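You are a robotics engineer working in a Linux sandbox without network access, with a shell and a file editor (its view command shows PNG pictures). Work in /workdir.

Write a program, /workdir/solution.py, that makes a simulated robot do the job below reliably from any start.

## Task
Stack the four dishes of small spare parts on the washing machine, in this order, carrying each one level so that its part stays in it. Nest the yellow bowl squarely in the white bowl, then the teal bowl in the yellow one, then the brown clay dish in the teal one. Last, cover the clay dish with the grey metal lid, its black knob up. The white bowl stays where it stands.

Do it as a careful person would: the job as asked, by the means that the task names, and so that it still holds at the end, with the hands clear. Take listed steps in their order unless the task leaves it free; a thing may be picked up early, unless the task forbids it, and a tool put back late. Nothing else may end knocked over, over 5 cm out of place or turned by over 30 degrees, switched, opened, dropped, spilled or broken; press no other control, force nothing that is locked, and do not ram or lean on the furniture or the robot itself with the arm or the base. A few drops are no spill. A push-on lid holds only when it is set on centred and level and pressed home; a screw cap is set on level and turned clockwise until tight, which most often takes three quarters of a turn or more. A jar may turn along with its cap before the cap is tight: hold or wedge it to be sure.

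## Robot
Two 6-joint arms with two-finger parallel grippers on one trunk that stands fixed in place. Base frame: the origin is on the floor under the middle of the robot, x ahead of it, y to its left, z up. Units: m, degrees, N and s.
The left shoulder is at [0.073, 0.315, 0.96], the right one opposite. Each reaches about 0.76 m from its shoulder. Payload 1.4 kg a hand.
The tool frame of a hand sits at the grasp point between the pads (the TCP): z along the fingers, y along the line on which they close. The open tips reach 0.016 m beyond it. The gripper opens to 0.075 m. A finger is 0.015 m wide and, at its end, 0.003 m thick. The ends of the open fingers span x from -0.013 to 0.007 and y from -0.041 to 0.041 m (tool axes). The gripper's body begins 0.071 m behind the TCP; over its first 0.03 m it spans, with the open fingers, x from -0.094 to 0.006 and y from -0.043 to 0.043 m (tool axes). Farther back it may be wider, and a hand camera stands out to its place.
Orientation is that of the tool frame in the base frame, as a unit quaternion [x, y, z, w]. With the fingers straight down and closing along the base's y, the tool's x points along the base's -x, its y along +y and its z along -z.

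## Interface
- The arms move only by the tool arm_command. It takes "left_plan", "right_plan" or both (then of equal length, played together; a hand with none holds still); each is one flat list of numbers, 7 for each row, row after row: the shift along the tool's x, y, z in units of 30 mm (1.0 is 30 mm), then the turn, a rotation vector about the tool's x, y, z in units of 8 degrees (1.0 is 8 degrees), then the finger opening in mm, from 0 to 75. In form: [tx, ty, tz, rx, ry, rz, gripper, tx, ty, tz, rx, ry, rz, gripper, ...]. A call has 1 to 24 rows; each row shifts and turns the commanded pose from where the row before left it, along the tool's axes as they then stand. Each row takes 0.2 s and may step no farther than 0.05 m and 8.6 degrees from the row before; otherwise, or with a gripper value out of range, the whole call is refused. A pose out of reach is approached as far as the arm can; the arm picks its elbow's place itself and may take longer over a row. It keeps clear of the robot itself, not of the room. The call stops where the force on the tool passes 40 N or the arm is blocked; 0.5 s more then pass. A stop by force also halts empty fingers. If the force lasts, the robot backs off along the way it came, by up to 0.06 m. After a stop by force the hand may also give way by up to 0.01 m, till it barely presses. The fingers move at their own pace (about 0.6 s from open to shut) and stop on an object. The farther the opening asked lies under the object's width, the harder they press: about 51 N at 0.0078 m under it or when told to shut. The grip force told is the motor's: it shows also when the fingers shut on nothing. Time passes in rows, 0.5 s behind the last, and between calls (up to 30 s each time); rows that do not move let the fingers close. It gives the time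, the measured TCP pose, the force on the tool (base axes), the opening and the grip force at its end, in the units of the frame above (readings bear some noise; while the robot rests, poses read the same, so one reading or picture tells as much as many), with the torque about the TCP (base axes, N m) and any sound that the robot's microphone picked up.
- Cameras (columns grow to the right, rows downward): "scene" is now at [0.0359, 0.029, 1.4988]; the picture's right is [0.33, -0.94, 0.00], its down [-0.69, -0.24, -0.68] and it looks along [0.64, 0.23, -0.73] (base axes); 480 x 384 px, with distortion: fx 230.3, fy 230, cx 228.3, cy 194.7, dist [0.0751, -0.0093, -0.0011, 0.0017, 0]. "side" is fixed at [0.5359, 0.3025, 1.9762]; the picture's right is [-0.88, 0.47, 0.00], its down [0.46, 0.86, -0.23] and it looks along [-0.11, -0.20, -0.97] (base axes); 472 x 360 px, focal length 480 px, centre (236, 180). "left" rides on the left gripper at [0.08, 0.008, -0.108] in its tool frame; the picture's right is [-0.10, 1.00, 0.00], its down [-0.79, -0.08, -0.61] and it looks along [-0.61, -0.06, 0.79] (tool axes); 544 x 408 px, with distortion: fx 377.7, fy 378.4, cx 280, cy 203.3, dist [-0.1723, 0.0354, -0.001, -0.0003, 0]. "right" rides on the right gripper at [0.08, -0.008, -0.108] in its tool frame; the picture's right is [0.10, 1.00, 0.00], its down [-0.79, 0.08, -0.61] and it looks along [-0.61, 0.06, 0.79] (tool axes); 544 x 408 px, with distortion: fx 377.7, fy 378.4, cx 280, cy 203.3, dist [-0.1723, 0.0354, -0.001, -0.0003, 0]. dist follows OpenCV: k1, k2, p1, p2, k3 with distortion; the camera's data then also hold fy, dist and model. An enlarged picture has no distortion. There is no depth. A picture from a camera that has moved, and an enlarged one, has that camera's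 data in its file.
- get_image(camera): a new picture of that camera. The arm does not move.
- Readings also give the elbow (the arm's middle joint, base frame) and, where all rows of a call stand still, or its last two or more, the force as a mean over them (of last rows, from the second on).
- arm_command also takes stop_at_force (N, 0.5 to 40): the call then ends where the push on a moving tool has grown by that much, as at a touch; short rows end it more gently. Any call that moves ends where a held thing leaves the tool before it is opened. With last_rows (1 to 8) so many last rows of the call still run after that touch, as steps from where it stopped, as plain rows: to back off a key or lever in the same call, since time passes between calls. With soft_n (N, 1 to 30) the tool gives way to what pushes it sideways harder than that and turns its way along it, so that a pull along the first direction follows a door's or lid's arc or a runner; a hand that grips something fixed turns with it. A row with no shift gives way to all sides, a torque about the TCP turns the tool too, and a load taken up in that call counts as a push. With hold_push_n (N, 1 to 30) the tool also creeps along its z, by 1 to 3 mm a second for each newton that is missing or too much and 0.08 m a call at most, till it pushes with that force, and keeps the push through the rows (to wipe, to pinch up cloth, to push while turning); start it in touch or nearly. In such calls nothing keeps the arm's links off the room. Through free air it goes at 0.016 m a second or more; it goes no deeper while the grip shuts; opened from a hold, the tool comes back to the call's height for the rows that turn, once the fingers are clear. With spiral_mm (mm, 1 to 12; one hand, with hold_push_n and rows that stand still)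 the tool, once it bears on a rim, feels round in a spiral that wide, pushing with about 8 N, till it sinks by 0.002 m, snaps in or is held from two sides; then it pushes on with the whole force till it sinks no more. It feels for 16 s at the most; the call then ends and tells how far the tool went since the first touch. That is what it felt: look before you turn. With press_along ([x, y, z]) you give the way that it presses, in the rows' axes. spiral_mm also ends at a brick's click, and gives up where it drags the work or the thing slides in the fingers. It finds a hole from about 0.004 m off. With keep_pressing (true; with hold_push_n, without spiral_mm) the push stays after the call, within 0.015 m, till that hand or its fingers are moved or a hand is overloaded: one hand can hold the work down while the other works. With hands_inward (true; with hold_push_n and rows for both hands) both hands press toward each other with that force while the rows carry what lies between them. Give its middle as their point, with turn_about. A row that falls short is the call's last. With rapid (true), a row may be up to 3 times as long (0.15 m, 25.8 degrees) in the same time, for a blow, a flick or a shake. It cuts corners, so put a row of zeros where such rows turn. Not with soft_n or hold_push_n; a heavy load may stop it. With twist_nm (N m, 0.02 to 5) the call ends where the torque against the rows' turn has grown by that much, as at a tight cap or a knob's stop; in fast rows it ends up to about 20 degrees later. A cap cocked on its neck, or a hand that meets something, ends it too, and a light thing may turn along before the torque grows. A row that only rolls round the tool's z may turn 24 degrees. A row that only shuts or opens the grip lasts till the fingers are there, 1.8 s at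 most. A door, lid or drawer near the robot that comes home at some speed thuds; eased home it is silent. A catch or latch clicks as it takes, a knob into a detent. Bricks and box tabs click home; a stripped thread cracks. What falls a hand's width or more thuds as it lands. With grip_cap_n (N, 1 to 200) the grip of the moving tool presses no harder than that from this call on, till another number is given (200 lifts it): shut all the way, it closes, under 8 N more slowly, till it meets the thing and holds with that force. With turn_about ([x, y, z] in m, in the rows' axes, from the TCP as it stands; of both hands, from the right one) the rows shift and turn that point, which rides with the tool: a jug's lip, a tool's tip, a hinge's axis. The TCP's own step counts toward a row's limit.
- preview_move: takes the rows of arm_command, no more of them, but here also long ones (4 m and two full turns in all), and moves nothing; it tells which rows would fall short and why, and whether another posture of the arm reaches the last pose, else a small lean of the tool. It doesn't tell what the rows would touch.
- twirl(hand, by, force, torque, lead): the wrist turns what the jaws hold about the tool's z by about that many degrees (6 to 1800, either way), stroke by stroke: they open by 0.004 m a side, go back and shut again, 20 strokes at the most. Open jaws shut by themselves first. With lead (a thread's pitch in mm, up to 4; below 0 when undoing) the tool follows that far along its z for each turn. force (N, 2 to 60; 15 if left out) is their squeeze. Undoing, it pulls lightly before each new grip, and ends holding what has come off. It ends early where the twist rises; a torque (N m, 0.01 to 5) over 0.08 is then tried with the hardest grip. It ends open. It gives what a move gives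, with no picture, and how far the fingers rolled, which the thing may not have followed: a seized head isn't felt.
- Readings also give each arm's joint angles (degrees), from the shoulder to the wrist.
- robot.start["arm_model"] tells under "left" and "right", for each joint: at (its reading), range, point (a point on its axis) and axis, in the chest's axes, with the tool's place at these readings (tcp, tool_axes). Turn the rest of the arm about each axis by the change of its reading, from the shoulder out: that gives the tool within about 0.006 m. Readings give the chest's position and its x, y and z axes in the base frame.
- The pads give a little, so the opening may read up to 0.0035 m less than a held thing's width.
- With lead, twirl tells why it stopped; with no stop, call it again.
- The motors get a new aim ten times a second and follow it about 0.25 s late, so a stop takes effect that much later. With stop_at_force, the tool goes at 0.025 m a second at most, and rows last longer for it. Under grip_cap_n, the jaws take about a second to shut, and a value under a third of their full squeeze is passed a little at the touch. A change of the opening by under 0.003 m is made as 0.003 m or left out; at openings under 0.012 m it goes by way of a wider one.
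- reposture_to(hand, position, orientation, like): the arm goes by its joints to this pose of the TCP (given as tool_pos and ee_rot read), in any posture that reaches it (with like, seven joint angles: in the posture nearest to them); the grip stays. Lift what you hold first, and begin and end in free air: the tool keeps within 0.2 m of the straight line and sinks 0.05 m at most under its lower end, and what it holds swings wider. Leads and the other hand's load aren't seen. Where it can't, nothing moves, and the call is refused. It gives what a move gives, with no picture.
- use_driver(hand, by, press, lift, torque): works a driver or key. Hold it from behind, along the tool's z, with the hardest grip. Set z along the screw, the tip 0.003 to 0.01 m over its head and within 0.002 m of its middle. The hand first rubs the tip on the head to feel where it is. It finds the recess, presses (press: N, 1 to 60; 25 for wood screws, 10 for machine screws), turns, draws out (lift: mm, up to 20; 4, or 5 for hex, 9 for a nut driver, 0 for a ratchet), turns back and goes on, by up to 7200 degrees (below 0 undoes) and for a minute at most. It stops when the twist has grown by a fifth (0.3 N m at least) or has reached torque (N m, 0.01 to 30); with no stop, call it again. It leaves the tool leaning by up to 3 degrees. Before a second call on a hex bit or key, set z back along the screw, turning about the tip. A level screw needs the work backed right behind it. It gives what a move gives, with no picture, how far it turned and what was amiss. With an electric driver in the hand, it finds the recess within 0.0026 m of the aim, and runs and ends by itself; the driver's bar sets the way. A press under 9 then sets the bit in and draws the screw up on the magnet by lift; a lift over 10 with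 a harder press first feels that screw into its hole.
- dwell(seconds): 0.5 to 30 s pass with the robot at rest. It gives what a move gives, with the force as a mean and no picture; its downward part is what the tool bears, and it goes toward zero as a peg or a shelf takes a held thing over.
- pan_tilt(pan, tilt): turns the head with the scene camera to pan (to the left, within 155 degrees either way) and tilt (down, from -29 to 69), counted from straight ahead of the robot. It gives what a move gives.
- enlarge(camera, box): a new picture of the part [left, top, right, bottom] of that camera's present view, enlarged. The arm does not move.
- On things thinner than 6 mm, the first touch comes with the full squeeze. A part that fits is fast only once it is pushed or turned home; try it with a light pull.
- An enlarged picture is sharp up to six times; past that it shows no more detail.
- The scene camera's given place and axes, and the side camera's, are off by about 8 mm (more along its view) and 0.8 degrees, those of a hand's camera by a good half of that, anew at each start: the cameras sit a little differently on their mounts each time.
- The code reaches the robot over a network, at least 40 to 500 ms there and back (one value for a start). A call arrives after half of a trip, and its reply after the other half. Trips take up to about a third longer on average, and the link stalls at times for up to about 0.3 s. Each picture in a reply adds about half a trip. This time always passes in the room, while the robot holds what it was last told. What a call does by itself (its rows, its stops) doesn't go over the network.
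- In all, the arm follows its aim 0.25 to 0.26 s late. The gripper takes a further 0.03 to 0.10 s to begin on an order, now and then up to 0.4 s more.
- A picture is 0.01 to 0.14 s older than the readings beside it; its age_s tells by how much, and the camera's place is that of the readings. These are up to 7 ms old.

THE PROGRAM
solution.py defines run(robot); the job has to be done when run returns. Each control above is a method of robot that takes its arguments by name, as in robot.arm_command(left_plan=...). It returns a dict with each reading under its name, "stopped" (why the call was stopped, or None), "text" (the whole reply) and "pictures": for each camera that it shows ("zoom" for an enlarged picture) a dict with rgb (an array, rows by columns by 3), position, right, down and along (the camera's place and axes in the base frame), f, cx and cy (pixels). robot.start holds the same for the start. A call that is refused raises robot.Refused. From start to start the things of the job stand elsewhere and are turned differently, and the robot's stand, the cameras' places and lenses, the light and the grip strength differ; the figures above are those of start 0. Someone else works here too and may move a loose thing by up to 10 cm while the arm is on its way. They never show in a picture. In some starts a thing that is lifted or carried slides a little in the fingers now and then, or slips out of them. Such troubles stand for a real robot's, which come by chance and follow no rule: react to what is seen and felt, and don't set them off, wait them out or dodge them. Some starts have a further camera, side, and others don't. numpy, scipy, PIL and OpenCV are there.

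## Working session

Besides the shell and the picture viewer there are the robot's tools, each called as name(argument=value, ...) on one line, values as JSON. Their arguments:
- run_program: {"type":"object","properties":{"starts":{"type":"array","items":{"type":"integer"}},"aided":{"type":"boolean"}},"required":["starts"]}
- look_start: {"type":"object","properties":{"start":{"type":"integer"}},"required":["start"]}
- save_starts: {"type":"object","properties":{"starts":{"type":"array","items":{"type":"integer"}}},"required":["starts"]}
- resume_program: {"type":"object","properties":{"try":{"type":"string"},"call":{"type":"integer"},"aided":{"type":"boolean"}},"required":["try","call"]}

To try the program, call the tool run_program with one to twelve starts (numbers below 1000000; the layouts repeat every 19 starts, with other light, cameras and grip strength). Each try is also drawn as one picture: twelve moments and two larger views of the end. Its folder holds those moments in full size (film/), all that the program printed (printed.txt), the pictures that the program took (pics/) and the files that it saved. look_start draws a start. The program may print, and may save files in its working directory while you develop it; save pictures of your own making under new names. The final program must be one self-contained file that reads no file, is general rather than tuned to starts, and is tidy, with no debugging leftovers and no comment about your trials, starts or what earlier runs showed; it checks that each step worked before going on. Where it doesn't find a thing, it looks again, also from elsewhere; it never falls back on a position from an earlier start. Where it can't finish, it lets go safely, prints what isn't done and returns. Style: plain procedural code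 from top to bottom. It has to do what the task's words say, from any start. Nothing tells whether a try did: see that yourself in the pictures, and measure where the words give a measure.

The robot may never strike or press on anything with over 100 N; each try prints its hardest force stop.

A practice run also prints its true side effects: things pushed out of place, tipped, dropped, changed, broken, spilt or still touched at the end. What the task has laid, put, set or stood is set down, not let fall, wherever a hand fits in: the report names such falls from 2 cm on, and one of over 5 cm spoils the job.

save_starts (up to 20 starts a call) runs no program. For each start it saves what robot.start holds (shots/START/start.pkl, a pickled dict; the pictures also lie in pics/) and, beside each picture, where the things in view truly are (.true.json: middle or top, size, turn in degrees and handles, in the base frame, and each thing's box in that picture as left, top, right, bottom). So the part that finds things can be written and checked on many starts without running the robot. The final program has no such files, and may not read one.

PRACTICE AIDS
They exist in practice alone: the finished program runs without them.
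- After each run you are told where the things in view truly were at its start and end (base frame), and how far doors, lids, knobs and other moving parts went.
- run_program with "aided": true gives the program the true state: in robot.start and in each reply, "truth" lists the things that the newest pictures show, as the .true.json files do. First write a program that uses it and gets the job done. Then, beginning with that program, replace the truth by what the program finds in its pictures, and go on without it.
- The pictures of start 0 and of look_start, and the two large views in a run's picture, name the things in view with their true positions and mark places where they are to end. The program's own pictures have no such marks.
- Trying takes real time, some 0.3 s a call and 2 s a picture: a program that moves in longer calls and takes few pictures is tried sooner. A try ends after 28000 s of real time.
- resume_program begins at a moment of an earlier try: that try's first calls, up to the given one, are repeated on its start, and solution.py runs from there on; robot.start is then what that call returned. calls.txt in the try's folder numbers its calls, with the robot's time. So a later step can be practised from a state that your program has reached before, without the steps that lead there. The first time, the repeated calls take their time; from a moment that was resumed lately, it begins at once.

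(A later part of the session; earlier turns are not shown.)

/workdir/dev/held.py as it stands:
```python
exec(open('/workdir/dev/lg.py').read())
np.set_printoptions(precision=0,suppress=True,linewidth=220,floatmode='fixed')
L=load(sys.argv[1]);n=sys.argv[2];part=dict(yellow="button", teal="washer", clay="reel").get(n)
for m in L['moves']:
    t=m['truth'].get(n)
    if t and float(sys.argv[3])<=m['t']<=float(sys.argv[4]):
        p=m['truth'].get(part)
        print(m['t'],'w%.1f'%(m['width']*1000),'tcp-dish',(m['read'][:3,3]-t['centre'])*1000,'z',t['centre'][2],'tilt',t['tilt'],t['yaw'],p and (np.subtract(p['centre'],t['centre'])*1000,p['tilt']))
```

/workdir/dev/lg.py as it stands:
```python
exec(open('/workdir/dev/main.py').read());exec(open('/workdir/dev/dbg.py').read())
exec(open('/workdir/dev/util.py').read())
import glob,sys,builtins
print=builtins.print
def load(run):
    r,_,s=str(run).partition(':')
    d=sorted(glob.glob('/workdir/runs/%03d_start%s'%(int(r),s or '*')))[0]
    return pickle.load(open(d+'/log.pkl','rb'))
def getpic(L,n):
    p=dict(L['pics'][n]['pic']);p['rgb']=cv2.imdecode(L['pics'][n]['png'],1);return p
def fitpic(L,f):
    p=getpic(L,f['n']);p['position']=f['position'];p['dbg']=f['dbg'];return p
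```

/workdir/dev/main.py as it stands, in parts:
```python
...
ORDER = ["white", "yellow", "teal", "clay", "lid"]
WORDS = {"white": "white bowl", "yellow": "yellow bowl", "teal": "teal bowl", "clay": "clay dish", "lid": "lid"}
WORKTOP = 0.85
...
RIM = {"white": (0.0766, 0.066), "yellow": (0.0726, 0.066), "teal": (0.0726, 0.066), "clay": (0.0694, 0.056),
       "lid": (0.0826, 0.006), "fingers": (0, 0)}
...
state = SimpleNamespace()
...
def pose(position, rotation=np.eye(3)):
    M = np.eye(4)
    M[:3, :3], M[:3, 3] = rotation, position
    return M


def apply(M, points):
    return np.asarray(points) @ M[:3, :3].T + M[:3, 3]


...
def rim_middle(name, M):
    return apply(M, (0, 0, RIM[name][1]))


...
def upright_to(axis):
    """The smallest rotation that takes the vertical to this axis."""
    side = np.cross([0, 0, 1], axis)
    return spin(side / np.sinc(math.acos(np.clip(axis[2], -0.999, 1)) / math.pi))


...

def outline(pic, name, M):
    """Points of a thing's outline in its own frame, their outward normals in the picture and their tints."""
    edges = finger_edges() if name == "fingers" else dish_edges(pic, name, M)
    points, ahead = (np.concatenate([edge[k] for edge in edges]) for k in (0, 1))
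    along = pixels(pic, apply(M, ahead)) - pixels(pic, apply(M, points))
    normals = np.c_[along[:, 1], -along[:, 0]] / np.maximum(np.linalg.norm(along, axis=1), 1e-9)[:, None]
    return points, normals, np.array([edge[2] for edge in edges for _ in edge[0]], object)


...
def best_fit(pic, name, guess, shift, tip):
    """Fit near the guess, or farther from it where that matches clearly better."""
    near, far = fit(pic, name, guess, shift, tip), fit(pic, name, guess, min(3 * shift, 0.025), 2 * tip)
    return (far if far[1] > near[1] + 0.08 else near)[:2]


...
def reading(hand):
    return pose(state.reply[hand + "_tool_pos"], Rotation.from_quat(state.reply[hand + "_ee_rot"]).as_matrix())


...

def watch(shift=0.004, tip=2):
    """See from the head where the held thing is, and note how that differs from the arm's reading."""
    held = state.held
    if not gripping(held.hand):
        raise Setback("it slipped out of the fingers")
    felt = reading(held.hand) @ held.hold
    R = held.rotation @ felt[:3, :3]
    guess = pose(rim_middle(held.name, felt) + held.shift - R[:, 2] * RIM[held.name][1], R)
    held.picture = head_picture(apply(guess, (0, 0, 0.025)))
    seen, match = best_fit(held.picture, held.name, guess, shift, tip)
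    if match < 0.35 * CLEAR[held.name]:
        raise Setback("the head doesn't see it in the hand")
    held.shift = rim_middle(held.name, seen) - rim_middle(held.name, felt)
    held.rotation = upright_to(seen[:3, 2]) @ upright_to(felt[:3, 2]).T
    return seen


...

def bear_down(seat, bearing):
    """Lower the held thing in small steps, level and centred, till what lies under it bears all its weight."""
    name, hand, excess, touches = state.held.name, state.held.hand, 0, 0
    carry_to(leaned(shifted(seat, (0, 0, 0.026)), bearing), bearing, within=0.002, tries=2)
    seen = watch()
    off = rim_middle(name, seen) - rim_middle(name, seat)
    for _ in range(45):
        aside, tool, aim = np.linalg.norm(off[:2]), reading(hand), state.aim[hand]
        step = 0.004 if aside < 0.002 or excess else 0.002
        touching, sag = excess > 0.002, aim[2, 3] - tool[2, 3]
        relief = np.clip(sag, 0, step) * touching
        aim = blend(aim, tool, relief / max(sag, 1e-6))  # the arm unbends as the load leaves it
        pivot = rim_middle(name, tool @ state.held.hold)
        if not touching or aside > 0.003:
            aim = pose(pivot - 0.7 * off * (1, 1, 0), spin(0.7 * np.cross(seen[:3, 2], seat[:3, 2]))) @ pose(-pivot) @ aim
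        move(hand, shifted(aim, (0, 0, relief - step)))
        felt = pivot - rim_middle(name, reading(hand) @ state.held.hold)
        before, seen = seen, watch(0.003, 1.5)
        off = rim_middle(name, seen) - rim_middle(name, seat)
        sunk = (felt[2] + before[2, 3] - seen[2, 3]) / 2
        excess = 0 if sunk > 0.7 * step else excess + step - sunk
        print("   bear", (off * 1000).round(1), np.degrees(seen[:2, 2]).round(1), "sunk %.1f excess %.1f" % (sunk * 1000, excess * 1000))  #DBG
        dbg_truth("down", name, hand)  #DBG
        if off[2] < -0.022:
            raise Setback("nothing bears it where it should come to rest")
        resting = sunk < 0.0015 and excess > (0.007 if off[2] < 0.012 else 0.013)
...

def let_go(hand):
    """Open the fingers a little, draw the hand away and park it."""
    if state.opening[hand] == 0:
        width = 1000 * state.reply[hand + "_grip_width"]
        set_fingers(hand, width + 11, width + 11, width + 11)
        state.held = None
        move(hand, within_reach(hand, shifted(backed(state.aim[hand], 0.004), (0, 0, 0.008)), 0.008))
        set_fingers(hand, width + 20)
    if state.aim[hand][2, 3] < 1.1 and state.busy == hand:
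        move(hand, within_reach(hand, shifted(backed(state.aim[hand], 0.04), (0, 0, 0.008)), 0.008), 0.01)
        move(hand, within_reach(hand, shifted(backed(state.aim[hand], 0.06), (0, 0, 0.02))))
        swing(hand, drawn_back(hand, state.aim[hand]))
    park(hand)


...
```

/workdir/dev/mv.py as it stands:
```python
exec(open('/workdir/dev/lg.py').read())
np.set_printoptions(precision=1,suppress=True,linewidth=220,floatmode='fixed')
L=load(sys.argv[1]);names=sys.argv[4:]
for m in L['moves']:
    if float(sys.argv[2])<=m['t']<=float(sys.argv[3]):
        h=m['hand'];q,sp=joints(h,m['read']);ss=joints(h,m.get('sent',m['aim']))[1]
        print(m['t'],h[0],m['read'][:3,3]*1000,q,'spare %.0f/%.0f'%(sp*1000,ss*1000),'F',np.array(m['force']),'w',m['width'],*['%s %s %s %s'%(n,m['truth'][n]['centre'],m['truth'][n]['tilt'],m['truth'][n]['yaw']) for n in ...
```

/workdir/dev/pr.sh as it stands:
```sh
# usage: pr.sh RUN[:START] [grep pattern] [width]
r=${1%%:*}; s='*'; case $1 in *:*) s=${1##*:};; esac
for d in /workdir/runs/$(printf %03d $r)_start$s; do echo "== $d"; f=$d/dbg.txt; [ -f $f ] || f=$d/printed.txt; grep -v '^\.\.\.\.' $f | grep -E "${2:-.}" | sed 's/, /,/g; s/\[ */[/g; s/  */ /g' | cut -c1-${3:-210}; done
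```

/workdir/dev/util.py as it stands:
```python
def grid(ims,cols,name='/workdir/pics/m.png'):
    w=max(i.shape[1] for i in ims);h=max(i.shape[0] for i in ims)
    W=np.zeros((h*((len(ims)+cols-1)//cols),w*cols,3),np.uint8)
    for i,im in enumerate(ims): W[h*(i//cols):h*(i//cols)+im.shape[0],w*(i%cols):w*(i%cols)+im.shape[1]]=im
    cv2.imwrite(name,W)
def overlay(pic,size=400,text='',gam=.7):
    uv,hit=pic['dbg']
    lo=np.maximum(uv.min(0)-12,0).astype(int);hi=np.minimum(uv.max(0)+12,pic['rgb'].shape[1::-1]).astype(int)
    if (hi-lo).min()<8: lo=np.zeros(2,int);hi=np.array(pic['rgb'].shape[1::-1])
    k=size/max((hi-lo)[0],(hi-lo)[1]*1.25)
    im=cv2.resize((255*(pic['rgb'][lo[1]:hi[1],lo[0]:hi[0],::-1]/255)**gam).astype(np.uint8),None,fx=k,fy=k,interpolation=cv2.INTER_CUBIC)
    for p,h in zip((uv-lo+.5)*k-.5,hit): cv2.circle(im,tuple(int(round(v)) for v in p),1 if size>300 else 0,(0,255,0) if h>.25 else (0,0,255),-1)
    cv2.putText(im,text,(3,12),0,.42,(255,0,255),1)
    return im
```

```bash
cd /workdir && sh dev/pr.sh 20:16 'bear|down|seated|clear|lifted|beside|way|closed|over|!!' 230 | head -75 | sed -E 's/ F \[[^]]*\]//; s/\| white \[[^]]*\] -?[0-9]+ [0-9.]+//' | awk '/bear/{b=$0;next}{print $0, b; b=""}' | cut -c1-190
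```

```text
== /workdir/runs/020_start16 
 closed t 121.7 w 0.0026 15.9 lag [-1. 1. -1.]  | yellow [0.55,0.256,0.885] 2 99.0 | part [8. 0.] 2 
 lifted t 125.1 w 0.0026 16.2 lag [-3. -1. -3.]  | yellow [0.551,0.256,0.902] 2 97.0 | part [7. 0.] 2 
 beside t 130.5 w 0.0024 18.6 lag [-3. 0. -1.]  | yellow [0.555,0.219,0.974] 2 104.0 | part [20. -20.] 171 
 way t 134.4 w 0.0024 19.0 lag [-3. 0. -4.]  | yellow [0.571,0.167,0.97] 1 99.0 | part [17. -20.] 179 
 way t 138.7 w 0.0024 17.9 lag [-3. 1. -3.]  | yellow [0.607,0.049,0.973] 1 89.0 | part [13. -22.] 179 
 over [-0.1 -0.2 0.3] 1.7 
snap over yellow call 63 
 down t 145.0 w 0.002 15.8 lag [-4. 0. -3.]  | yellow [0.607,0.048,0.919] 2 89.0 | part [13. -23.] 178  bear [0.4 -2.6 20.1] [-1.2 -0.5] sunk -3.9 excess 5.9
 down t 147.1 w 0.002 15.5 lag [-4. 1. -4.]  | yellow [0.602,0.05,0.913] 1 89.0 | part [13. -23.] 179  bear [-3.8 -0.6 12.8] [-0.2 -0.9] sunk 6.4 excess 0.0
 down t 149.1 w 0.002 15.4 lag [-5. 1. -3.]  | yellow [0.603,0.05,0.912] 1 89.0 | part [13. -23.] 179  bear [-1.9 -0.6 12.9] [-0.1 -0.3] sunk 0.7 excess 1.3
 down t 151.2 w 0.002 15.7 lag [-4. 1. -3.]  | yellow [0.606,0.05,0.908] 1 89.0 | part [13. -23.] 179  bear [0.7 -0.6 8.9] [-0.4 -0.1] sunk 4.0 excess 0.0
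 down t 153.2 w 0.002 16.0 lag [-4. 1. -4.]  | yellow [0.605,0.049,0.904] 0 89.0 | part [13. -23.] 180  bear [0.1 -0.5 3. ] [-0.2 -0.2] sunk 5.0 excess 0.0
 down t 155.2 w 0.002 15.7 lag [-5. 1. -5.]  | yellow [0.604,0.05,0.898] 0 89.0 | part [13. -23.] 180  bear [0.2 0.4 -2. ] [0.2 0. ] sunk 5.3 excess 0.0
 down t 157.2 w 0.002 16.1 lag [-4. 1. -2.]  | yellow [0.606,0.05,0.898] 0 89.0 | part [12. -23.] 180  bear [1.5 -0. -2.4] [-0.1 0.1] sunk 0.4 excess 3.6
 down t 159.2 w 0.002 15.5 lag [0. 0. -1.]  | yellow [0.606,0.05,0.896] 2 89.0 | part [13. -24.] 178  bear [1.8 0.4 -4.3] [-0.6 1.4] sunk 2.5 excess 5.1
 down t 161.1 w 0.002 16.0 lag [0. 0. 2.]  | yellow [0.606,0.049,0.897] 3 88.0 | part [13. -24.] 177  bear [1.6 0.6 -3.6] [-1.1 2.4] sunk 0.1 excess 9.0
 down t 167.8 w 0.002 15.8 lag [-2. -0. -2.]  | yellow [0.605,0.049,0.896] 1 89.0 | part [13. -23.] 179  bear [0.4 -0.6 -3.6] [-0.3 -0.2] sunk 2.3 excess 1.7
 down t 169.8 w 0.002 16.0 lag [-1. -1. 1.]  | yellow [0.606,0.049,0.896] 1 89.0 | part [13. -24.] 179  bear [3. -1. -5.2] [-0.9 0.4] sunk 1.3 excess 4.3
 down t 171.8 w 0.002 16.0 lag [1. -1. 4.]  | yellow [0.606,0.049,0.896] 1 89.0 | part [13. -24.] 179  bear [3.3 -0.6 -5.2] [-0.7 0.7] sunk 0.2 excess 8.2
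 down t 178.5 w 0.002 15.5 lag [-2. 1. -2.]  | yellow [0.602,0.051,0.896] 0 89.0 | part [13. -23.] 180  bear [1. 0.5 -5.9] [0.2 -0.5] sunk 2.2 excess 0.0
 down t 180.5 w 0.002 15.6 lag [-2. 0. 1.]  | yellow [0.603,0.05,0.896] 1 89.0 | part [13. -23.] 179  bear [2.4 0.2 -7.6] [-1.1 0.2] sunk 1.3 excess 2.7
 down t 182.4 w 0.002 15.8 lag [-0. -0. 3.]  | yellow [0.605,0.049,0.897] 3 89.0 | part [14. -24.] 177  bear [4.8 -0.5 -7.5] [-2. 1.4] sunk 0.4 excess 6.3
 down t 184.4 w 0.002 16.2 lag [2. -2. 6.]  | yellow [0.604,0.05,0.896] 2 89.0 | part [14. -24.] 178  bear [4. -0.1 -7.8] [-1. 0.8] sunk 0.3 excess 10.0
 seated t 186.5 w 0.002 15.9 lag [0. -1. -0.]  | yellow [0.605,0.049,0.897] 2 89.0 | part [13. -23.] 178 
 clear t 208.2 w 0.075 0.1 lag [-0. 0. -1.]  | yellow [0.605,0.049,0.896] 0 89.0 
 closed t 238.6 w 0.0002 0.0 lag [1. 2. 1.]  | yellow [0.606,0.044,0.896] 0 89.0 | part [15. 21.] 180 
 closed t 288.9 w 0.0054 15.5 lag [1. 2. 0.] | yellow [0.606,0.039,0.896] 0 88.0 | teal [0.733,-0.144,0.884] 1 82.0 | part [4. 5.] 1 
 lifted t 293.7 w 0.0054 15.7 lag [-3. 1. -11.] | yellow [0.606,0.039,0.896] 0 88.0 | teal [0.731,-0.146,0.889] 1 82.0 | part [3. 4.] 1 
 beside t 299.3 w 0.0054 15.8 lag [-1. -0. -10.] | yellow [0.606,0.039,0.896] 0 88.0 | teal [0.703,-0.112,0.984] 5 85.0 | part [5. 5.] 5 
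 way t 303.0 w 0.0054 15.8 lag [-4. 1. -12.] | yellow [0.606,0.039,0.896] 0 88.0 | teal [0.672,-0.063,0.981] 3 90.0 | part [4. 6.] 3 
 way t 307.2 w 0.0054 15.1 lag [-2. 2. -4.] | yellow [0.606,0.039,0.896] 0 88.0 | teal [0.612,0.041,0.992] 1 100.0 | part [2. 6.] 1 
 over [2.9 2.8 7.4] 0.6 
 over [-0.2 3. 4.6] 0.5 
snap over teal call 174 
 down t 316.9 w 0.0054 15.6 lag [-3. 2. -0.] | yellow [0.606,0.039,0.896] 0 88.0 | teal [0.609,0.039,0.95] 1 100.0 | part [3. 5.] 1  bear [0.7 -0.5 26.7] [-0.3 -0.2] sunk 2.1 excess 1.9
 down t 319.0 w 0.0054 15.0 lag [-3. 1. -5.] | yellow [0.606,0.039,0.896] 0 88.0 | teal [0.609,0.039,0.942] 1 100.0 | part [2. 5.] 1  bear [1.1 -0.6 18.9] [0. 0.1] sunk 8.2 excess 0.0
 down t 320.9 w 0.0054 15.0 lag [-2. 1. -5.] | yellow [0.606,0.039,0.896] 0 88.0 | teal [0.609,0.038,0.937] 1 100.0 | part [2. 6.] 1  bear [0.8 -0.9 13.5] [0. 0.1] sunk 4.8 excess 0.0
 down t 322.9 w 0.0054 15.6 lag [-3. 0. -6.] | yellow [0.607,0.039,0.896] 1 88.0 | teal [0.608,0.038,0.932] 0 100.0 | part [2. 5.] 0  bear [0.5 -1.1 8.2] [-0.3 0. ] sunk 5.1 excess 0.0
 down t 324.9 w 0.0054 15.7 lag [-3. 0. -4.] | yellow [0.607,0.039,0.896] 1 88.0 | teal [0.608,0.039,0.931] 1 101.0 | part [1. 5.] 1  bear [0.2 -0.5 6.5] [-0.1 -0.1] sunk 1.9 excess 2.1
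 down t 326.9 w 0.0054 15.4 lag [-2. 2. -1.] | yellow [0.606,0.039,0.896] 1 88.0 | teal [0.607,0.039,0.93] 0 101.0 | part [1. 5.] 0  bear [-0.7 -0.4 5.8] [0.2 0. ] sunk 0.8 excess 5.3
 down t 328.9 w 0.0054 15.4 lag [-0. 1. 3.] | yellow [0.606,0.039,0.896] 1 88.0 | teal [0.607,0.039,0.93] 1 101.0 | part [1. 5.] 1  bear [-0.6 -0.3 5.7] [0.1 -0. ] sunk 0.1 excess 9.1
 seated t 331.0 w 0.0054 15.3 lag [-1. 1. -1.] | yellow [0.606,0.039,0.896] 0 88.0 | teal [0.605,0.039,0.93] 1 101.0 | part [2. 6.] 1 
 clear t 352.7 w 0.0745 0.0 lag [1. 1. -1.] | yellow [0.606,0.039,0.896] 0 88.0 | teal [0.605,0.039,0.93] 1 101.0 
 closed t 387.9 w 0.0075 16.4 lag [-1. 1. -1.] | yellow [0.612,0.041,0.897] 4 95.0 | teal [0.613,0.043,0.931] 4 110.0 | part [5. 2.] 4 
 lifted t 391.0 w 0.0075 15.7 lag [-3. -0. -10.] | yellow [0.611,0.039,0.896] 1 95.0 | teal [0.614,0.041,0.944] 4 108.0 | part [5. 2.] 4 
 beside t 398.1 w 0.0075 16.5 lag [-3. 1. -4.] | yellow [0.611,0.039,0.896] 1 95.0 | teal [0.622,-0.062,0.987] 6 91.0 | part [9. 0.] 6 
 way t 401.3 w 0.0075 16.0 lag [-4. 3. -12.] | yellow [0.611,0.039,0.896] 1 95.0 | teal [0.629,-0.044,0.977] 4 93.0 | part [9. 1.] 4 
 way t 404.6 w 0.0075 16.1 lag [-1. 2. -8.] | yellow [0.611,0.039,0.896] 1 95.0 | teal [0.61,0.035,0.991] 2 99.0 | part [8. 2.] 2 
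 over [3.4 -3.6 4.5] 1.9 
 over [-0.1 2.3 0.4] 0.4 
snap over teal call 234 
```

```bash
cd /workdir && python3 dev/mv.py 20:16 118 135 yellow button | cut -c1-230; python3 dev/held.py 20:16 yellow 118 140 | cut -c1-200; cat dev/parts.py; python3 dev/parts.py 18:1 18:17 18:2 18:7 18:9 18:8 19:10 19:12 19:13 19:15 19:16 19:18 20:18 20:16 20:3 | cut -c1-200
```

```text
120.3 l [520.4 315.2 908.1] [ -1.9  17.2 110.0  10.6  16.1 -22.0] spare 171/169 F [-2.2  0.2 -0.6] w 0.0026 yellow [0.55, 0.256, 0.885] 2 99.0 button [0.558, 0.256, 0.858] 2 119.0
121.7 l [520.5 315.0 908.1] [ -1.9  17.2 109.9  10.6  16.1 -22.0] spare 171/169 F [-3.3 -0.3  0.2] w 0.0026 yellow [0.55, 0.256, 0.885] 2 99.0 button [0.558, 0.256, 0.858] 2 119.0
123.7 l [519.9 314.1 920.9] [ -1.7  16.4 107.5  14.4  14.9 -20.5] spare 163/161 F [-4.2 -1.1 -3.7] w 0.0026 yellow [0.548, 0.254, 0.896] 2 97.0 button [0.555, 0.254, 0.87] 2 117.0
125.1 l [522.4 315.3 925.8] [ -1.4  15.8 107.7  13.5  14.6 -20.4] spare 164/161 F [-3.8 -0.2 -1.9] w 0.0026 yellow [0.551, 0.256, 0.902] 2 97.0 button [0.558, 0.256, 0.876] 2 117.0
128.4 l [521.4 294.9 963.2] [ -5.4  13.8 101.6  21.9  18.6 -20.3] spare 144/142 F [ 5.1 -0.9 -0.2] w 0.0022 yellow [0.548, 0.236, 0.933] 1 96.0 button [0.565, 0.214, 0.907] 172 -70.0
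130.5 l [ 519.4  272.2 1003.0] [-10.4  13.9  92.6  33.2  27.0 -30.4] spare 117/115 F [-2.2  0.4 -1.5] w 0.0024 yellow [0.555, 0.219, 0.974] 2 104.0 button [0.575, 0.199, 0.949] 171 -62.0
134.4 l [ 540.4  224.0 1000.9] [-15.4  21.2  82.6  37.7  26.9 -31.6] spare 90/87 F [-1.1  0.0 -0.5] w 0.0024 yellow [0.571, 0.167, 0.97] 1 99.0 button [0.588, 0.147, 0.944] 179 -67.0
120.3 w2.6 tcp-dish [-30.  59.  23.] z 0.885 tilt 2 99.0 (array([  8.,   0., -27.]), 2)
121.7 w2.6 tcp-dish [-30.  59.  23.] z 0.885 tilt 2 99.0 (array([  8.,   0., -27.]), 2)
123.7 w2.6 tcp-dish [-28.  60.  25.] z 0.896 tilt 2 97.0 (array([  7.,   0., -26.]), 2)
125.1 w2.6 tcp-dish [-29.  59.  24.] z 0.902 tilt 2 97.0 (array([  7.,   0., -26.]), 2)
128.4 w2.2 tcp-dish [-27.  59.  30.] z 0.933 tilt 1 96.0 (array([ 17., -22., -26.]), 172)
130.5 w2.4 tcp-dish [-36.  53.  29.] z 0.974 tilt 2 104.0 (array([ 20., -20., -25.]), 171)
134.4 w2.4 tcp-dish [-31.  57.  31.] z 0.97 tilt 1 99.0 (array([ 17., -20., -26.]), 179)
138.7 w2.4 tcp-dish [-19.  62.  32.] z 0.973 tilt 1 89.0 (array([ 13., -22., -26.]), 179)
exec(open('/workdir/dev/lg.py').read())
L=load(sys.argv[1])
last={}
for m in L['moves']:
    for n,d in (('button','yellow'),('washer','teal'),('reel','clay'),('nut','white')):
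        t=m['truth'].get(n);u=m['truth'].get(d)
        if t and u:
            rel=(np.subtract(t['centre'],u['centre'])*1000).round(0);key=(*rel,t['tilt'])
            if n not in last or np.abs(np.subtract(last[n],key)).max()>=2.5:
                last[n]=key
                print(m['t'],n,rel,'tilt',t['tilt'],'yaw',t['yaw'],'| dish',u['centre'],u['tilt'],u['yaw'],t['size'] if m['t']<20 else '')
2.3 button [  0.   0. -26.] tilt 0 yaw 90.0 | dish [0.471, 0.25, 0.883] 0 90.0 [0.022, 0.022, 0.004]
2.3 washer [  0.   0. -26.] tilt 0 yaw 90.0 | dish [0.651, -0.14, 0.883] 0 90.0 [0.024, 0.021, 0.004]
25.9 reel [ 0.  0. -7.] tilt 0 yaw 90.0 | dish [0.651, 0.23, 0.878] 0 90.0 
52.8 nut [  0.   0. -24.] tilt 0 yaw 90.0 | dish [0.531, 0.05, 0.883] 0 90.0 
57.0 button [  2.   2. -26.] tilt 4 yaw 75.0 | dish [0.536, 0.054, 0.965] 4 73.0 
58.8 button [  1.   0. -26.] tilt 1 yaw 75.0 | dish [0.531, 0.048, 0.973] 1 73.0 
123.2 washer [  6.   5. -26.] tilt 2 yaw 75.0 | dish [0.657, -0.142, 0.884] 2 84.0 
215.5 reel [ 0.  0. -7.] tilt 4 yaw 95.0 | dish [0.644, 0.237, 0.884] 4 95.0 
220.5 reel [ 1. -1. -7.] tilt 1 yaw 93.0 | dish [0.643, 0.216, 0.947] 1 93.0 
```

```bash
cd /workdir && cat > dev/parts2.py <<'E'
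exec(open('/workdir/dev/lg.py').read())
import glob
for run in sys.argv[1:]:
  runs=[run] if ':' in run else [run+':'+d.split('start')[1] for d in sorted(glob.glob('/workdir/runs/%03d_start*'%int(run)))]
  for run in runs:
    try: L=load(run)
    except Exception as e: continue
    last={};out=[]
    for m in L['moves']:
        for n,d in (('button','yellow'),('washer','teal'),('reel','clay'),('nut','white')):
            t=m['truth'].get(n);u=m['truth'].get(d)
            if t and u:
                rel=(np.subtract(t['centre'],u['centre'])*1000).round(0)
                if n in last and (np.abs(last[n][0]-rel).max()>=9 or abs(last[n][1]-t['tilt'])>15):
                    out.append('%s t%.0f-%.0f d%s tilt%d z%.0f w%.1f'%(n,last[n][2],m['t'],(rel-last[n][0]).astype(int),t['tilt'],u['centre'][2]*1000-883,m['width']*1000))
                last[n]=rel,t['tilt'],m['t']
    print(run,' | '.join(out))
E
python3 dev/parts2.py 9 10 11 12 13 18 19 20 | cut -c1-330
```

```text
9:0 button t39-40 d[ 27 -11  -2] tilt11 z21 w2.1
10:0 
11:0 
11:17 washer t108-110 d[21  9  0] tilt2 z2 w2.9
11:3 
11:5 washer t112-115 d[-11  17   0] tilt2 z2 w2.6
12:17 
12:3 washer t105-108 d[9 7 0] tilt2 z1 w6.5
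12:5 washer t110-112 d[-9  8  0] tilt1 z1 w2.6
13:1 washer t284-286 d[-25  -2  -1] tilt1 z51 w22.0 | washer t410-413 d[13 -2 -5] tilt19 z57 w22.5 | washer t464-468 d[-9  2  5] tilt1 z123 w2.2
13:14 
13:17 button t30-33 d[14  6  0] tilt2 z2 w2.5 | reel t201-204 d[-12 -15  -3] tilt90 z-5 w0.0 | button t277-278 d[ 9 -1 -4] tilt15 z16 w5.4
13:2 button t324-326 d[18  2 -6] tilt16 z17 w2.2 | washer t472-474 d[ 7 -4  0] tilt20 z46 w21.9
13:4 
13:6 
13:7 
13:9 
18:1 
18:17 reel t278-280 d[11 -2  0] tilt1 z-5 w7.9
18:2 button t43-46 d[11  2 -1] tilt3 z2 w2.7
18:7 
18:8 
18:9 
19:10 washer t114-116 d[ 4 16 -3] tilt8 z4 w0.0
19:12 
19:13 
19:15 washer t103-106 d[30 -4  3] tilt14 z1 w2.6
19:16 
19:18 washer t180-182 d[10  1 -1] tilt1 z1 w2.6
20:16 button t125-128 d[ 10 -22   0] tilt172 z50 w2.2 | button t235-237 d[ 2 44  0] tilt180 z13 w0.2 | washer t438-440 d[-16 -13   0] tilt2 z41 w7.5 | nut t438-440 d[9 1 1] tilt4 z0 w7.5
20:18 washer t351-352 d[14  9  0] tilt3 z4 w3.6
20:3 nut t246-247 d[14  7 -7] tilt20 z10 w4.3 | button t249-250 d[-17 -14  -8] tilt20 z30 w15.5 | nut t291-293 d[-11  10   0] tilt0 z0 w2.5 | button t297-300 d[ -6 -11   8] tilt2 z90 w2.0 | button t300-306 d[ 9 -5  3] tilt4 z89 w2.0
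```

```bash
cd /workdir && python3 dev/seat2.py clay 20 20:18 | cut -c1-170; python3 dev/seat2.py clay 10 20:3 | cut -c1-170;  python3 dev/mv.py 20:3 170 250 yellow white | sed -E 's/\[ *-?[0-9.]+ +-?[0-9.]+ +-?[0-9.]+ +-?[0-9.]+ +-?[0-9.]+ +-?[0-9.]+\] spare [0-9/]+ F \[[^]]*\]//' | awk 'NR%2==1' | cut -c1-170
```

```text
20:18
  431.6 sag 20 z 900.9 w 4.2 rel [121 177 -47] tilt 3 1 low [507  90 928] 
  432.9 sag 25 z 906.2 w 4.2 rel [128 178 -41] tilt 2 1 low [507  90 928] 
  435.8 sag 24 z 969.5 w 4.2 rel [118 160  24] tilt 0 1 low [507  90 928] 
  438.2 sag 24 z 1029.2 w 4.2 rel [106 143  85] tilt 1 1 low [507  90 928] 
  441.0 sag 22 z 1030.6 w 4.2 rel [71 99 81] tilt 3 1 low [507  90 928] 
  444.9 sag 20 z 1030.9 w 4.2 rel [ 2  2 81] tilt 4 1 low [507  90 928] 
  446.5 sag 19 z 1036.0 w 4.2 rel [ 0 -2 87] tilt 1 1 low [507  90 928] 
  448.4 sag 18 z 1007.3 w 4.2 rel [-2  1 58] tilt 1 1 low [507  90 928] 
  449.9 sag 18 z 1005.4 w 4.2 rel [ 1  1 56] tilt 1 1 low [507  90 928] [ 0.9 1.6 24.6] [-0.3 0.1] sunk 1.8 excess 0.0
  451.3 sag 15 z 1004.8 w 4.2 rel [ 1  1 56] tilt 1 1 low [507  90 928] [ 0.8 1.5 24. ] [-0.3 0.1] sunk 0.5 excess 3.5
  452.7 sag 16 z 999.6 w 4.2 rel [-2  3 50] tilt 1 1 low [507  90 928] [-2. 2.9 18.4] [ 0.8 -0.5] sunk 5.7 excess 0.0
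  454.1 sag 16 z 997.3 w 4.2 rel [ 0  2 48] tilt 0 1 low [507  90 928] [-0.2 1.9 16. ] [ 0.3 -0.4] sunk 2.3 excess 0.0
  455.5 sag 19 z 990.4 w 4.2 rel [-1  2 41] tilt 1 1 low [507  90 928] [-1.4 1.7 9.2] [ 0.6 -0.4] sunk 6.8 excess 0.0
  456.9 sag 19 z 988.3 w 4.2 rel [ 0  0 39] tilt 1 1 low [507  90 928] [-0.4 0.1 7.2] [ 0.2 -0.2] sunk 1.9 excess 0.0
  458.4 sag 17 z 986.0 w 4.2 rel [ 1 -1 37] tilt 1 1 low [507  90 928] [ 0.7 -0.8 5.4] [-0.4 0.1] sunk 1.9 excess 2.1
  459.8 sag 14 z 985.0 w 4.2 rel [ 1 -2 37] tilt 1 1 low [507  90 928] [ 0.5 -0.9 5.2] [-0.4 0.2] sunk 0.6 excess 5.5
  461.2 sag 10 z 984.8 w 4.2 rel [ 1 -2 37] tilt 1 1 low [507  90 928] [ 0.5 -1. 5.2] [-0.4 0.2] sunk 0.1 excess 9.4
  462.6 sag 7 z 984.3 w 4.2 rel [ 1 -2 36] tilt 1 1 low [507  90 928] [ 0.5 -1. 5.1] [-0.4 0.3] sunk 0.3 excess 13.1
  464.1 sag 3 z 984.0 w 4.2 rel [ 1 -1 36] tilt 1 1 low [507  90 928] [ 0.5 -1. 5.1] [-0.4 0.3] sunk 0.3 excess 16.8
  465.5 sag 1 z 984.1 w 4.2 rel [ 1 -2 36] tilt 1 1 low [507  90 928] 
  466.9 sag 1 z 984.1 w 15.2 rel [ 2 -2 34] tilt 5 1 low [507  90 928] 
  468.0 sag -0 z 996.6 w 15.2 rel [ 2 -2 34] tilt 5 1 low [507  90 928] 
  468.8 sag -2 z 997.8 w 24.4 rel [ 2 -2 34] tilt 5 1 low [507  90 928] 
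  471.1 sag 1 z 1034.8 w 24.4 rel [ 2 -2 34] tilt 5 1 low [507  90 928] 
20:3
  623.7 sag 1 z 974.4 w 8.8 rel [ 1 -1 37] tilt 1 1 low [568  39 921] [ 1. -1. 4.8] [-0.7 0.8] sunk 0.5 excess 25.2
  625.1 sag 7 z 974.8 w 8.8 rel [-2  0 36] tilt 1 1 low [567  40 921] 
  626.1 sag 12 z 974.7 w 8.8 rel [-3  1 36] tilt 2 2 low [566  40 921] 
  627.1 sag 18 z 974.9 w 8.8 rel [-4  0 35] tilt 2 2 low [567  40 921] 
  628.5 sag 15 z 975.1 w 8.8 rel [-3  0 36] tilt 1 3 low [567  39 921] [-3.9 0.4 4.2] [ 0.6 -0.2] sunk -0.9 excess 2.9
  629.8 sag 12 z 974.3 w 8.8 rel [-3  0 36] tilt 1 3 low [568  39 921] [-3.6 0. 4.2] [ 0.4 -0. ] sunk 0.3 excess 6.5
  631.1 sag 8 z 974.0 w 8.8 rel [-3  0 36] tilt 1 3 low [568  39 921] [-3.8 -0.1 4.5] [ 0.4 -0.1] sunk 0.0 excess 10.5
  632.4 sag 4 z 973.9 w 8.8 rel [-3  0 36] tilt 1 3 low [568  39 921] [-3.8 -0.2 4.6] [ 0.5 -0.2] sunk -0.0 excess 14.6
  633.8 sag 0 z 973.8 w 8.8 rel [-3  0 36] tilt 1 3 low [568  39 921] [-4. -0.2 4.8] [ 0.5 -0.1] sunk 0.0 excess 18.5
  635.1 sag 0 z 974.3 w 8.8 rel [-3  0 36] tilt 1 3 low [568  39 921] 
  636.5 sag 0 z 974.4 w 19.8 rel [-4  0 35] tilt 4 2 low [568  39 921] 
  637.5 sag 3 z 982.4 w 19.8 rel [-4  0 35] tilt 4 2 low [568  39 921] 
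  638.5 sag 3 z 982.5 w 28.8 rel [-4  0 35] tilt 4 2 low [568  39 921] 
  640.7 sag 5 z 1016.6 w 28.8 rel [-4  0 35] tilt 4 2 low [568  39 921] 
171.6 r [575.9 -13.6 930.0]  w 0.022 yellow [0.56, 0.057, 0.906] 0 72.0 white [0.56, 0.057, 0.883] 0 90.0
175.2 r [575.5 -12.5 929.7]  w 0.0055 yellow [0.565, 0.058, 0.908] 2 66.0 white [0.565, 0.058, 0.883] 0 84.0
177.8 r [574.2 -14.5 945.5]  w 0.0055 yellow [0.566, 0.055, 0.922] 1 65.0 white [0.564, 0.056, 0.883] 0 84.0
185.5 r [514.6 146.5 997.1]  w 0.0055 yellow [0.501, 0.219, 0.979] 8 70.0 white [0.564, 0.056, 0.883] 0 84.0
189.1 r [533.8  99.0 987.0]  w 0.0055 yellow [0.523, 0.174, 0.967] 6 66.0 white [0.564, 0.056, 0.883] 0 84.0
195.2 r [560.9 -15.0 953.9]  w 0.0055 yellow [0.563, 0.058, 0.932] 2 56.0 white [0.564, 0.056, 0.883] 0 84.0
197.5 r [558.5 -15.1 940.0]  w 0.0055 yellow [0.562, 0.055, 0.916] 1 55.0 white [0.564, 0.056, 0.883] 0 84.0
200.0 r [558.0 -12.1 936.6]  w 0.0055 yellow [0.561, 0.057, 0.913] 1 56.0 white [0.564, 0.056, 0.883] 0 84.0
202.8 r [558.0 -12.6 931.1]  w 0.0055 yellow [0.563, 0.057, 0.908] 1 55.0 white [0.564, 0.056, 0.883] 0 84.0
205.3 r [552.7 -13.3 925.7]  w 0.0055 yellow [0.559, 0.057, 0.903] 2 54.0 white [0.56, 0.056, 0.883] 0 86.0
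207.8 r [550.5 -12.9 924.7]  w 0.0055 yellow [0.557, 0.057, 0.903] 3 54.0 white [0.558, 0.056, 0.883] 0 87.0
210.5 r [545.0 -12.2 921.6]  w 0.0055 yellow [0.552, 0.058, 0.902] 4 54.0 white [0.553, 0.056, 0.883] 0 88.0
213.0 r [542.7 -12.7 921.3]  w 0.0055 yellow [0.549, 0.058, 0.902] 3 54.0 white [0.55, 0.056, 0.884] 1 88.0
215.5 r [538.3 -16.4 920.9]  w 0.0055 yellow [0.542, 0.056, 0.9] 3 55.0 white [0.545, 0.055, 0.886] 5 90.0
217.6 r [535.9 -17.2 922.8]  w 0.0055 yellow [0.538, 0.055, 0.901] 2 56.0 white [0.54, 0.053, 0.883] 0 91.0
220.1 r [537.9 -17.6 920.4]  w 0.0055 yellow [0.54, 0.056, 0.9] 4 56.0 white [0.54, 0.053, 0.883] 0 91.0
222.6 r [537.5 -19.6 920.5]  w 0.0055 yellow [0.538, 0.054, 0.899] 3 56.0 white [0.539, 0.051, 0.883] 0 91.0
224.6 r [537.0 -20.4 922.1]  w 0.0055 yellow [0.538, 0.053, 0.9] 3 56.0 white [0.539, 0.051, 0.883] 0 90.0
229.0 r [556.2 -17.4 994.1]  w 0.0043 yellow [0.558, 0.055, 0.969] 3 59.0 white [0.539, 0.049, 0.883] 0 91.0
235.2 r [513.1 147.3 995.7]  w 0.0043 yellow [0.499, 0.22, 0.976] 9 74.0 white [0.539, 0.049, 0.883] 0 91.0
241.4 r [572.4 -12.3 997.2]  w 0.0043 yellow [0.562, 0.058, 0.972] 3 70.0 white [0.539, 0.049, 0.883] 0 91.0
244.5 r [574.5 -14.8 945.3]  w 0.0043 yellow [0.566, 0.058, 0.923] 5 69.0 white [0.548, 0.051, 0.89] 14 93.0
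246.7 r [579.3 -12.4 930.1]  w 0.0043 yellow [0.572, 0.062, 0.914] 12 71.0 white [0.554, 0.051, 0.893] 20 98.0
248.7 r [578.1 -11.0 928.3]  w 0.0043 yellow [0.571, 0.061, 0.913] 14 73.0 white [0.553, 0.05, 0.892] 19 100.0
```

```bash
cd /workdir && cat dev/lg.py; sed -n 318,330p dev/main.py; python3 - <<'E'
s=open('dev/main.py').read()
a=s.index('def bear_down');b=s.index('def let_go')
old=open('dev/main_v18.py').read()
s=s[:a]+old[old.index('def bear_down'):old.index('def let_go')]+s[b:]
s=s.replace('''    return points, normals, np.array([edge[2] for edge in edges for _ in edge[0]], object)
''','''    shown = ~nested(name, apply(M, points))
    return points[shown], normals[shown], np.array([edge[2] for edge in edges for _ in edge[0]], object)[shown]
''')
s=s.replace('''def outline(pic, name, M):''','''def nested(name, points):
    """Which points of a dish are hidden down in the dish that it goes into."""
    if UNDER.get(name) not in state.where:
        return np.zeros(len(points), bool)
    radius, height = RIM[UNDER[name]]
    x, y, z = apply(np.linalg.inv(state.where[UNDER[name]]), points).T
    return (np.hypot(x, y) < radius) & (z < height + 0.002)


def outline(pic, name, M):''')
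s=s.replace('''WORDS = {''','''UNDER = dict(zip(ORDER[1:], ORDER))
WORDS = {''')
open('dev/main.py','w').write(s)
E
```

```text
exec(open('/workdir/dev/main.py').read());exec(open('/workdir/dev/dbg.py').read())
exec(open('/workdir/dev/util.py').read())
import glob,sys,builtins
print=builtins.print
def load(run):
    r,_,s=str(run).partition(':')
    d=sorted(glob.glob('/workdir/runs/%03d_start%s'%(int(r),s or '*')))[0]
    return pickle.load(open(d+'/log.pkl','rb'))
def getpic(L,n):
    p=dict(L['pics'][n]['pic']);p['rgb']=cv2.imdecode(L['pics'][n]['png'],1);return p
def fitpic(L,f):
    p=getpic(L,f['n']);p['position']=f['position'];p['dbg']=f['dbg'];return p
    pic["dbg"] = uv, hit  #DBG
    dbg_fit(pic, name, guess, shift, tip, moved(z), hit.sum() / max(in_view(pic, uv).sum(), 60), np.linalg.norm(doubt[:3]))  #DBG
    return moved(z), hit.sum() / max(in_view(pic, uv).sum(), 60), np.linalg.norm(doubt[:3])


def best_fit(pic, name, guess, shift, tip):
    """Fit near the guess, or farther from it where that matches clearly better."""
    near, far = fit(pic, name, guess, shift, tip), fit(pic, name, guess, min(3 * shift, 0.025), 2 * tip)
    return (far if far[1] > near[1] + 0.08 else near)[:2]


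def looks_right(pic, name, M):
    """Whether a dish shows its colour inside its rim, or the lid its black knob."""
```

```bash
cd /workdir && cat > dev/t6.py <<'E'
# replay the fits of each lowering with and without masking: drift of the error against the truth
exec(open('/workdir/dev/lg.py').read())
np.set_printoptions(precision=0,suppress=True,linewidth=220,floatmode='fixed')
dbg_fit=lambda *a:None
for run in sys.argv[1:]:
    L=load(run)
    for tag,call,blob in L['snaps']:
        if not tag.startswith('over'): continue
        keep,plan=pickle.loads(blob);name=tag.split()[1]
        if name=='lid': continue
        held=keep['held'];hand=held.hand
        t0=None
        # first picture after the snapshot: the one whose aim matches
        for m in L['moves']:
            if m['hand']==hand and np.allclose(m['aim'],keep['aim'][hand]): t0=m['t'];break
        seq=[]
        for n,p in enumerate(L['pics']):
            if p['t']>t0+.5 and p['cam']=='scene':
                w=[m for m in L['moves'] if m['t']<=p['t']][-1]
                if w['width']>.011 or w['hand']!=hand: break
                seq.append(n)
        if len(seq)<3: continue
        out=[]
        for mask in (0,1):
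            state.where=dict(keep['where']) if mask else {}
            sh,rot=held.shift,held.rotation;errs=[];ms=[]
            for n in seq:
                p=L['pics'][n];felt=p['tools'][hand]@held.hold;R=rot@felt[:3,:3]
                guess=pose(rim_middle(name,felt)+sh-R[:,2]*RIM[name][1],R)
                seen,match=best_fit(getpic(L,n),name,guess,.003,1.5)
                sh=rim_middle(name,seen)-rim_middle(name,felt);rot=upright_to(seen[:3,2])@upright_to(felt[:3,2]).T
                if name in p['truth']: errs.append((apply(seen,(0,0,.028 if name=='clay' else .033))-p['truth'][name]['centre'])*1000);ms.append(match)
            out.append('%s m %.2f>%.2f'%(errs[-1]-errs[0],ms[0],ms[-1]))
        print(run,name,hand,len(seq),'| plain',out[0],'| masked',out[1],flush=True)
E
(timeout 550 python3 dev/t6.py 20:3 20:16 19:13 19:10 > /tmp/a.txt 2>&1 &) ; timeout 550 python3 dev/t6.py 20:18 19:16 19:12 18:8 18:2 > /tmp/b.txt 2>&1; sleep 20; cat /tmp/a.txt /tmp/b.txt
```

```text
20:3 yellow left 9 | plain [ 0. -1. -1.] m 0.76>0.58 | masked [ 0. -1. -1.] m 0.73>0.64
20:3 yellow right 21 | plain [ 25.   5. -23.] m 0.66>0.51 | masked [ 1.  1. -1.] m 0.60>0.54
20:3 yellow left 11 | plain [ 1. -1. -2.] m 0.75>0.47 | masked [ 0. -1. -1.] m 0.74>0.65
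20:3 teal right 28 | plain [ 9.  2. -7.] m 0.72>0.54 | masked [ 7.  1. -5.] m 0.71>0.46
20:3 teal left 22 | plain [ 8. -0. -8.] m 0.75>0.66 | masked [ 2.  0. -2.] m 0.75>0.65
20:3 clay left 24 | plain [-3. -1.  2.] m 0.45>0.49 | masked [-2. -1.  1.] m 0.45>0.50
20:16 yellow left 19 | plain [ 9. -0. -8.] m 0.60>0.44 | masked [ 7. -0. -6.] m 0.56>0.53
20:16 teal right 8 | plain [ 1.  0. -1.] m 0.74>0.57 | masked [ 1.  0. -2.] m 0.74>0.66
20:16 teal left 18 | plain [ 2.  0. -2.] m 0.69>0.57 | masked [ 3.  0. -3.] m 0.67>0.61
20:16 clay left 22 | plain [0. 0. 0.] m 0.47>0.47 | masked [1. 0. 0.] m 0.47>0.51
19:13 yellow left 8 | plain [-1.  0.  1.] m 0.76>0.65 | masked [-0.  0.  0.] m 0.74>0.65
19:13 teal right 12 | plain [ 0.  0. -0.] m 0.73>0.68 | masked [ 0.  0. -0.] m 0.73>0.67
19:13 clay left 11 | plain [-1.  0.  1.] m 0.55>0.54 | masked [-1.  0.  2.] m 0.55>0.56
19:10 yellow left 10 | plain [ 0. -0. -0.] m 0.70>0.50 | masked [-0. -0.  0.] m 0.68>0.61
19:10 teal right 9 | plain [ 4. -0. -4.] m 0.67>0.59 | masked [ 2. -1. -2.] m 0.64>0.58
19:10 clay left 15 | plain [-0.  0.  1.] m 0.50>0.51 | masked [-0.  0.  1.] m 0.50>0.55
20:18 yellow left 19 | plain [ 1.  0. -1.] m 0.73>0.51 | masked [ 1.  0. -1.] m 0.69>0.59
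20:18 yellow left 11 | plain [ 0.  1. -1.] m 0.73>0.52 | masked [-0.  1. -1.] m 0.71>0.66
20:18 teal right 10 | plain [ 1.  0. -1.] m 0.68>0.66 | masked [ 1.  0. -1.] m 0.63>0.62
20:18 clay left 12 | plain [-0. -1.  1.] m 0.47>0.47 | masked [-1. -1.  1.] m 0.47>0.51
19:16 yellow left 11 | plain [ 1.  0. -2.] m 0.65>0.44 | masked [ 1.  0. -1.] m 0.58>0.55
19:16 teal right 8 | plain [ 2.  0. -0.] m 0.73>0.56 | masked [ 2.  0. -1.] m 0.73>0.65
19:16 clay left 15 | plain [-1.  0.  2.] m 0.47>0.48 | masked [0. 0. 1.] m 0.47>0.53
19:12 yellow left 10 | plain [ 1.  1. -0.] m 0.73>0.51 | masked [ 1.  1. -0.] m 0.69>0.61
19:12 teal right 9 | plain [ 2.  1. -2.] m 0.75>0.58 | masked [ 2.  1. -2.] m 0.75>0.68
19:12 clay left 11 | plain [ 0. -0.  1.] m 0.47>0.47 | masked [ 1. -0.  1.] m 0.47>0.50
18:8 yellow left 11 | plain [-0.  0. -0.] m 0.75>0.53 | masked [-1.  0.  0.] m 0.71>0.64
18:8 teal right 9 | plain [ 2.  0. -2.] m 0.69>0.61 | masked [ 2.  0. -2.] m 0.63>0.64
18:8 clay left 13 | plain [-2.  0.  2.] m 0.47>0.48 | masked [-2.  0.  2.] m 0.47>0.53
18:2 yellow left 10 | plain [ 1.  1. -1.] m 0.67>0.45 | masked [-1.  0. -1.] m 0.67>0.58
18:2 teal right 10 | plain [-0. -0.  0.] m 0.70>0.50 | masked [ 1.  0. -1.] m 0.67>0.63
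18:2 clay left 13 | plain [-1.  0.  0.] m 0.47>0.48 | masked [-1.  0.  1.] m 0.47>0.53
```

```bash
cd /workdir && python3 - <<'E'
s=open('dev/main.py').read()
s=s.replace('''def watch(shift=0.004, tip=2):
    """See from the head where the held thing is, and note how that differs from the arm's reading."""''','''def watch(shift=0.004, tip=2, note=True):
    """See from the head where the held thing is, and note how that differs from the arm's reading."""''')
s=s.replace('''    held.shift = rim_middle(held.name, seen) - rim_middle(held.name, felt)
    held.rotation = upright_to(seen[:3, 2]) @ upright_to(felt[:3, 2]).T
    return seen''','''    if note:
        held.shift = rim_middle(held.name, seen) - rim_middle(held.name, felt)
        held.rotation = upright_to(seen[:3, 2]) @ upright_to(felt[:3, 2]).T
    return seen''')
s=s.replace("before, seen = seen, watch(0.003, 1.5)","before, seen = seen, watch(0.003, 1.5, note=off[2] > 0.015)")
open('dev/main.py','w').write(s)
E
grep -n "^ *\(9[0-9]\|10[0-9]\)\b" runs/019_start15/calls.txt | cut -c1-150; python3 dev/mv.py 19:15 99 109 teal washer | sed -E 's/\[ *-?[0-9.]+ +-?[0-9.]+ +-?[0-9.]+ +-?[0-9.]+ +-?[0-9.]+ +-?[0-9.]+\] spare [0-9/]+ F \[[^]]*\]//'
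```

```text
90:90 112.0 s arm_command
91:91 114.3 s arm_command
92:92 114.4 s enlarge
93:93 114.8 s enlarge
94:94 117.0 s arm_command
95:95 120.9 s arm_command
96:96 121.1 s enlarge
97:97 122.3 s arm_command
98:98 123.4 s arm_command
99:99 123.5 s enlarge
100:100 124.8 s arm_command
101:101 125.8 s arm_command
102:102 126.0 s enlarge
103:103 127.9 s arm_command
104:104 128.9 s arm_command
105:105 129.1 s enlarge
106:106 130.3 s arm_command
107:107 130.4 s enlarge
108:108 131.7 s arm_command
109:109 131.8 s enlarge
100.2 r [ 651.8 -234.8  909.6]  w 0.0449 teal [0.68, -0.177, 0.883] 0 90.0 washer [0.68, -0.177, 0.857] 0 90.0
101.5 r [ 653.0 -239.1  910.3]  w 0.0449 teal [0.68, -0.177, 0.883] 0 90.0 washer [0.68, -0.177, 0.857] 0 90.0
103.2 r [ 653.1 -239.2  910.5]  w 0.0221 teal [0.68, -0.177, 0.883] 0 90.0 washer [0.68, -0.177, 0.857] 0 90.0
105.8 r [ 651.7 -239.4  909.5]  w 0.0026 teal [0.689, -0.185, 0.884] 2 78.0 washer [0.719, -0.189, 0.861] 14 65.0
106.9 r [ 651.7 -239.5  909.5]  w 0.0026 teal [0.689, -0.185, 0.884] 2 78.0 washer [0.719, -0.189, 0.861] 14 65.0
108.3 r [ 648.4 -240.3  918.9]  w 0.0026 teal [0.687, -0.189, 0.892] 1 77.0 washer [0.716, -0.193, 0.869] 13 64.0
```

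```bash
cd /workdir && grep -n " 10[0-9]\.[0-9] s" runs/019_start15/calls.txt; cat > dev/x4.py <<'E'
import numpy as np
def run(robot):
    def step(ws, **k):
        r = robot.arm_command(right_plan=[v for w in ws for v in (0, 0, 0, 0, 0, 0, w)], **k)
        T = r["truth"]
        b = [t for t in T if t["name"] == "plastic bowl" and t["centre"][1] < -0.1]
        w = [t for t in T if t["name"] == "tap washer"]
        print(ws, k, r["time_s"], r["right_grip_width"], r["right_finger_force"], [(t["centre"], t["tilt"], t["yaw"]) for t in b + w])
    for w in (18.5, 15, 11.5, 8, 4.5, 1):
        step([w], grip_cap_n=5)
    step([0, 0], grip_cap_n=5)
    step([0, 0], grip_cap_n=15)
E
cp dev/x4.py solution.py
```

```text
80:80 100.2 s arm_command
81:81 100.3 s get_image
82:82 101.5 s arm_command
83:83 101.8 s get_image
84:84 103.2 s arm_command
85:85 105.8 s arm_command
86:86 106.9 s arm_command
87:87 108.3 s arm_command
88:88 109.4 s arm_command
89:89 109.5 s enlarge
```

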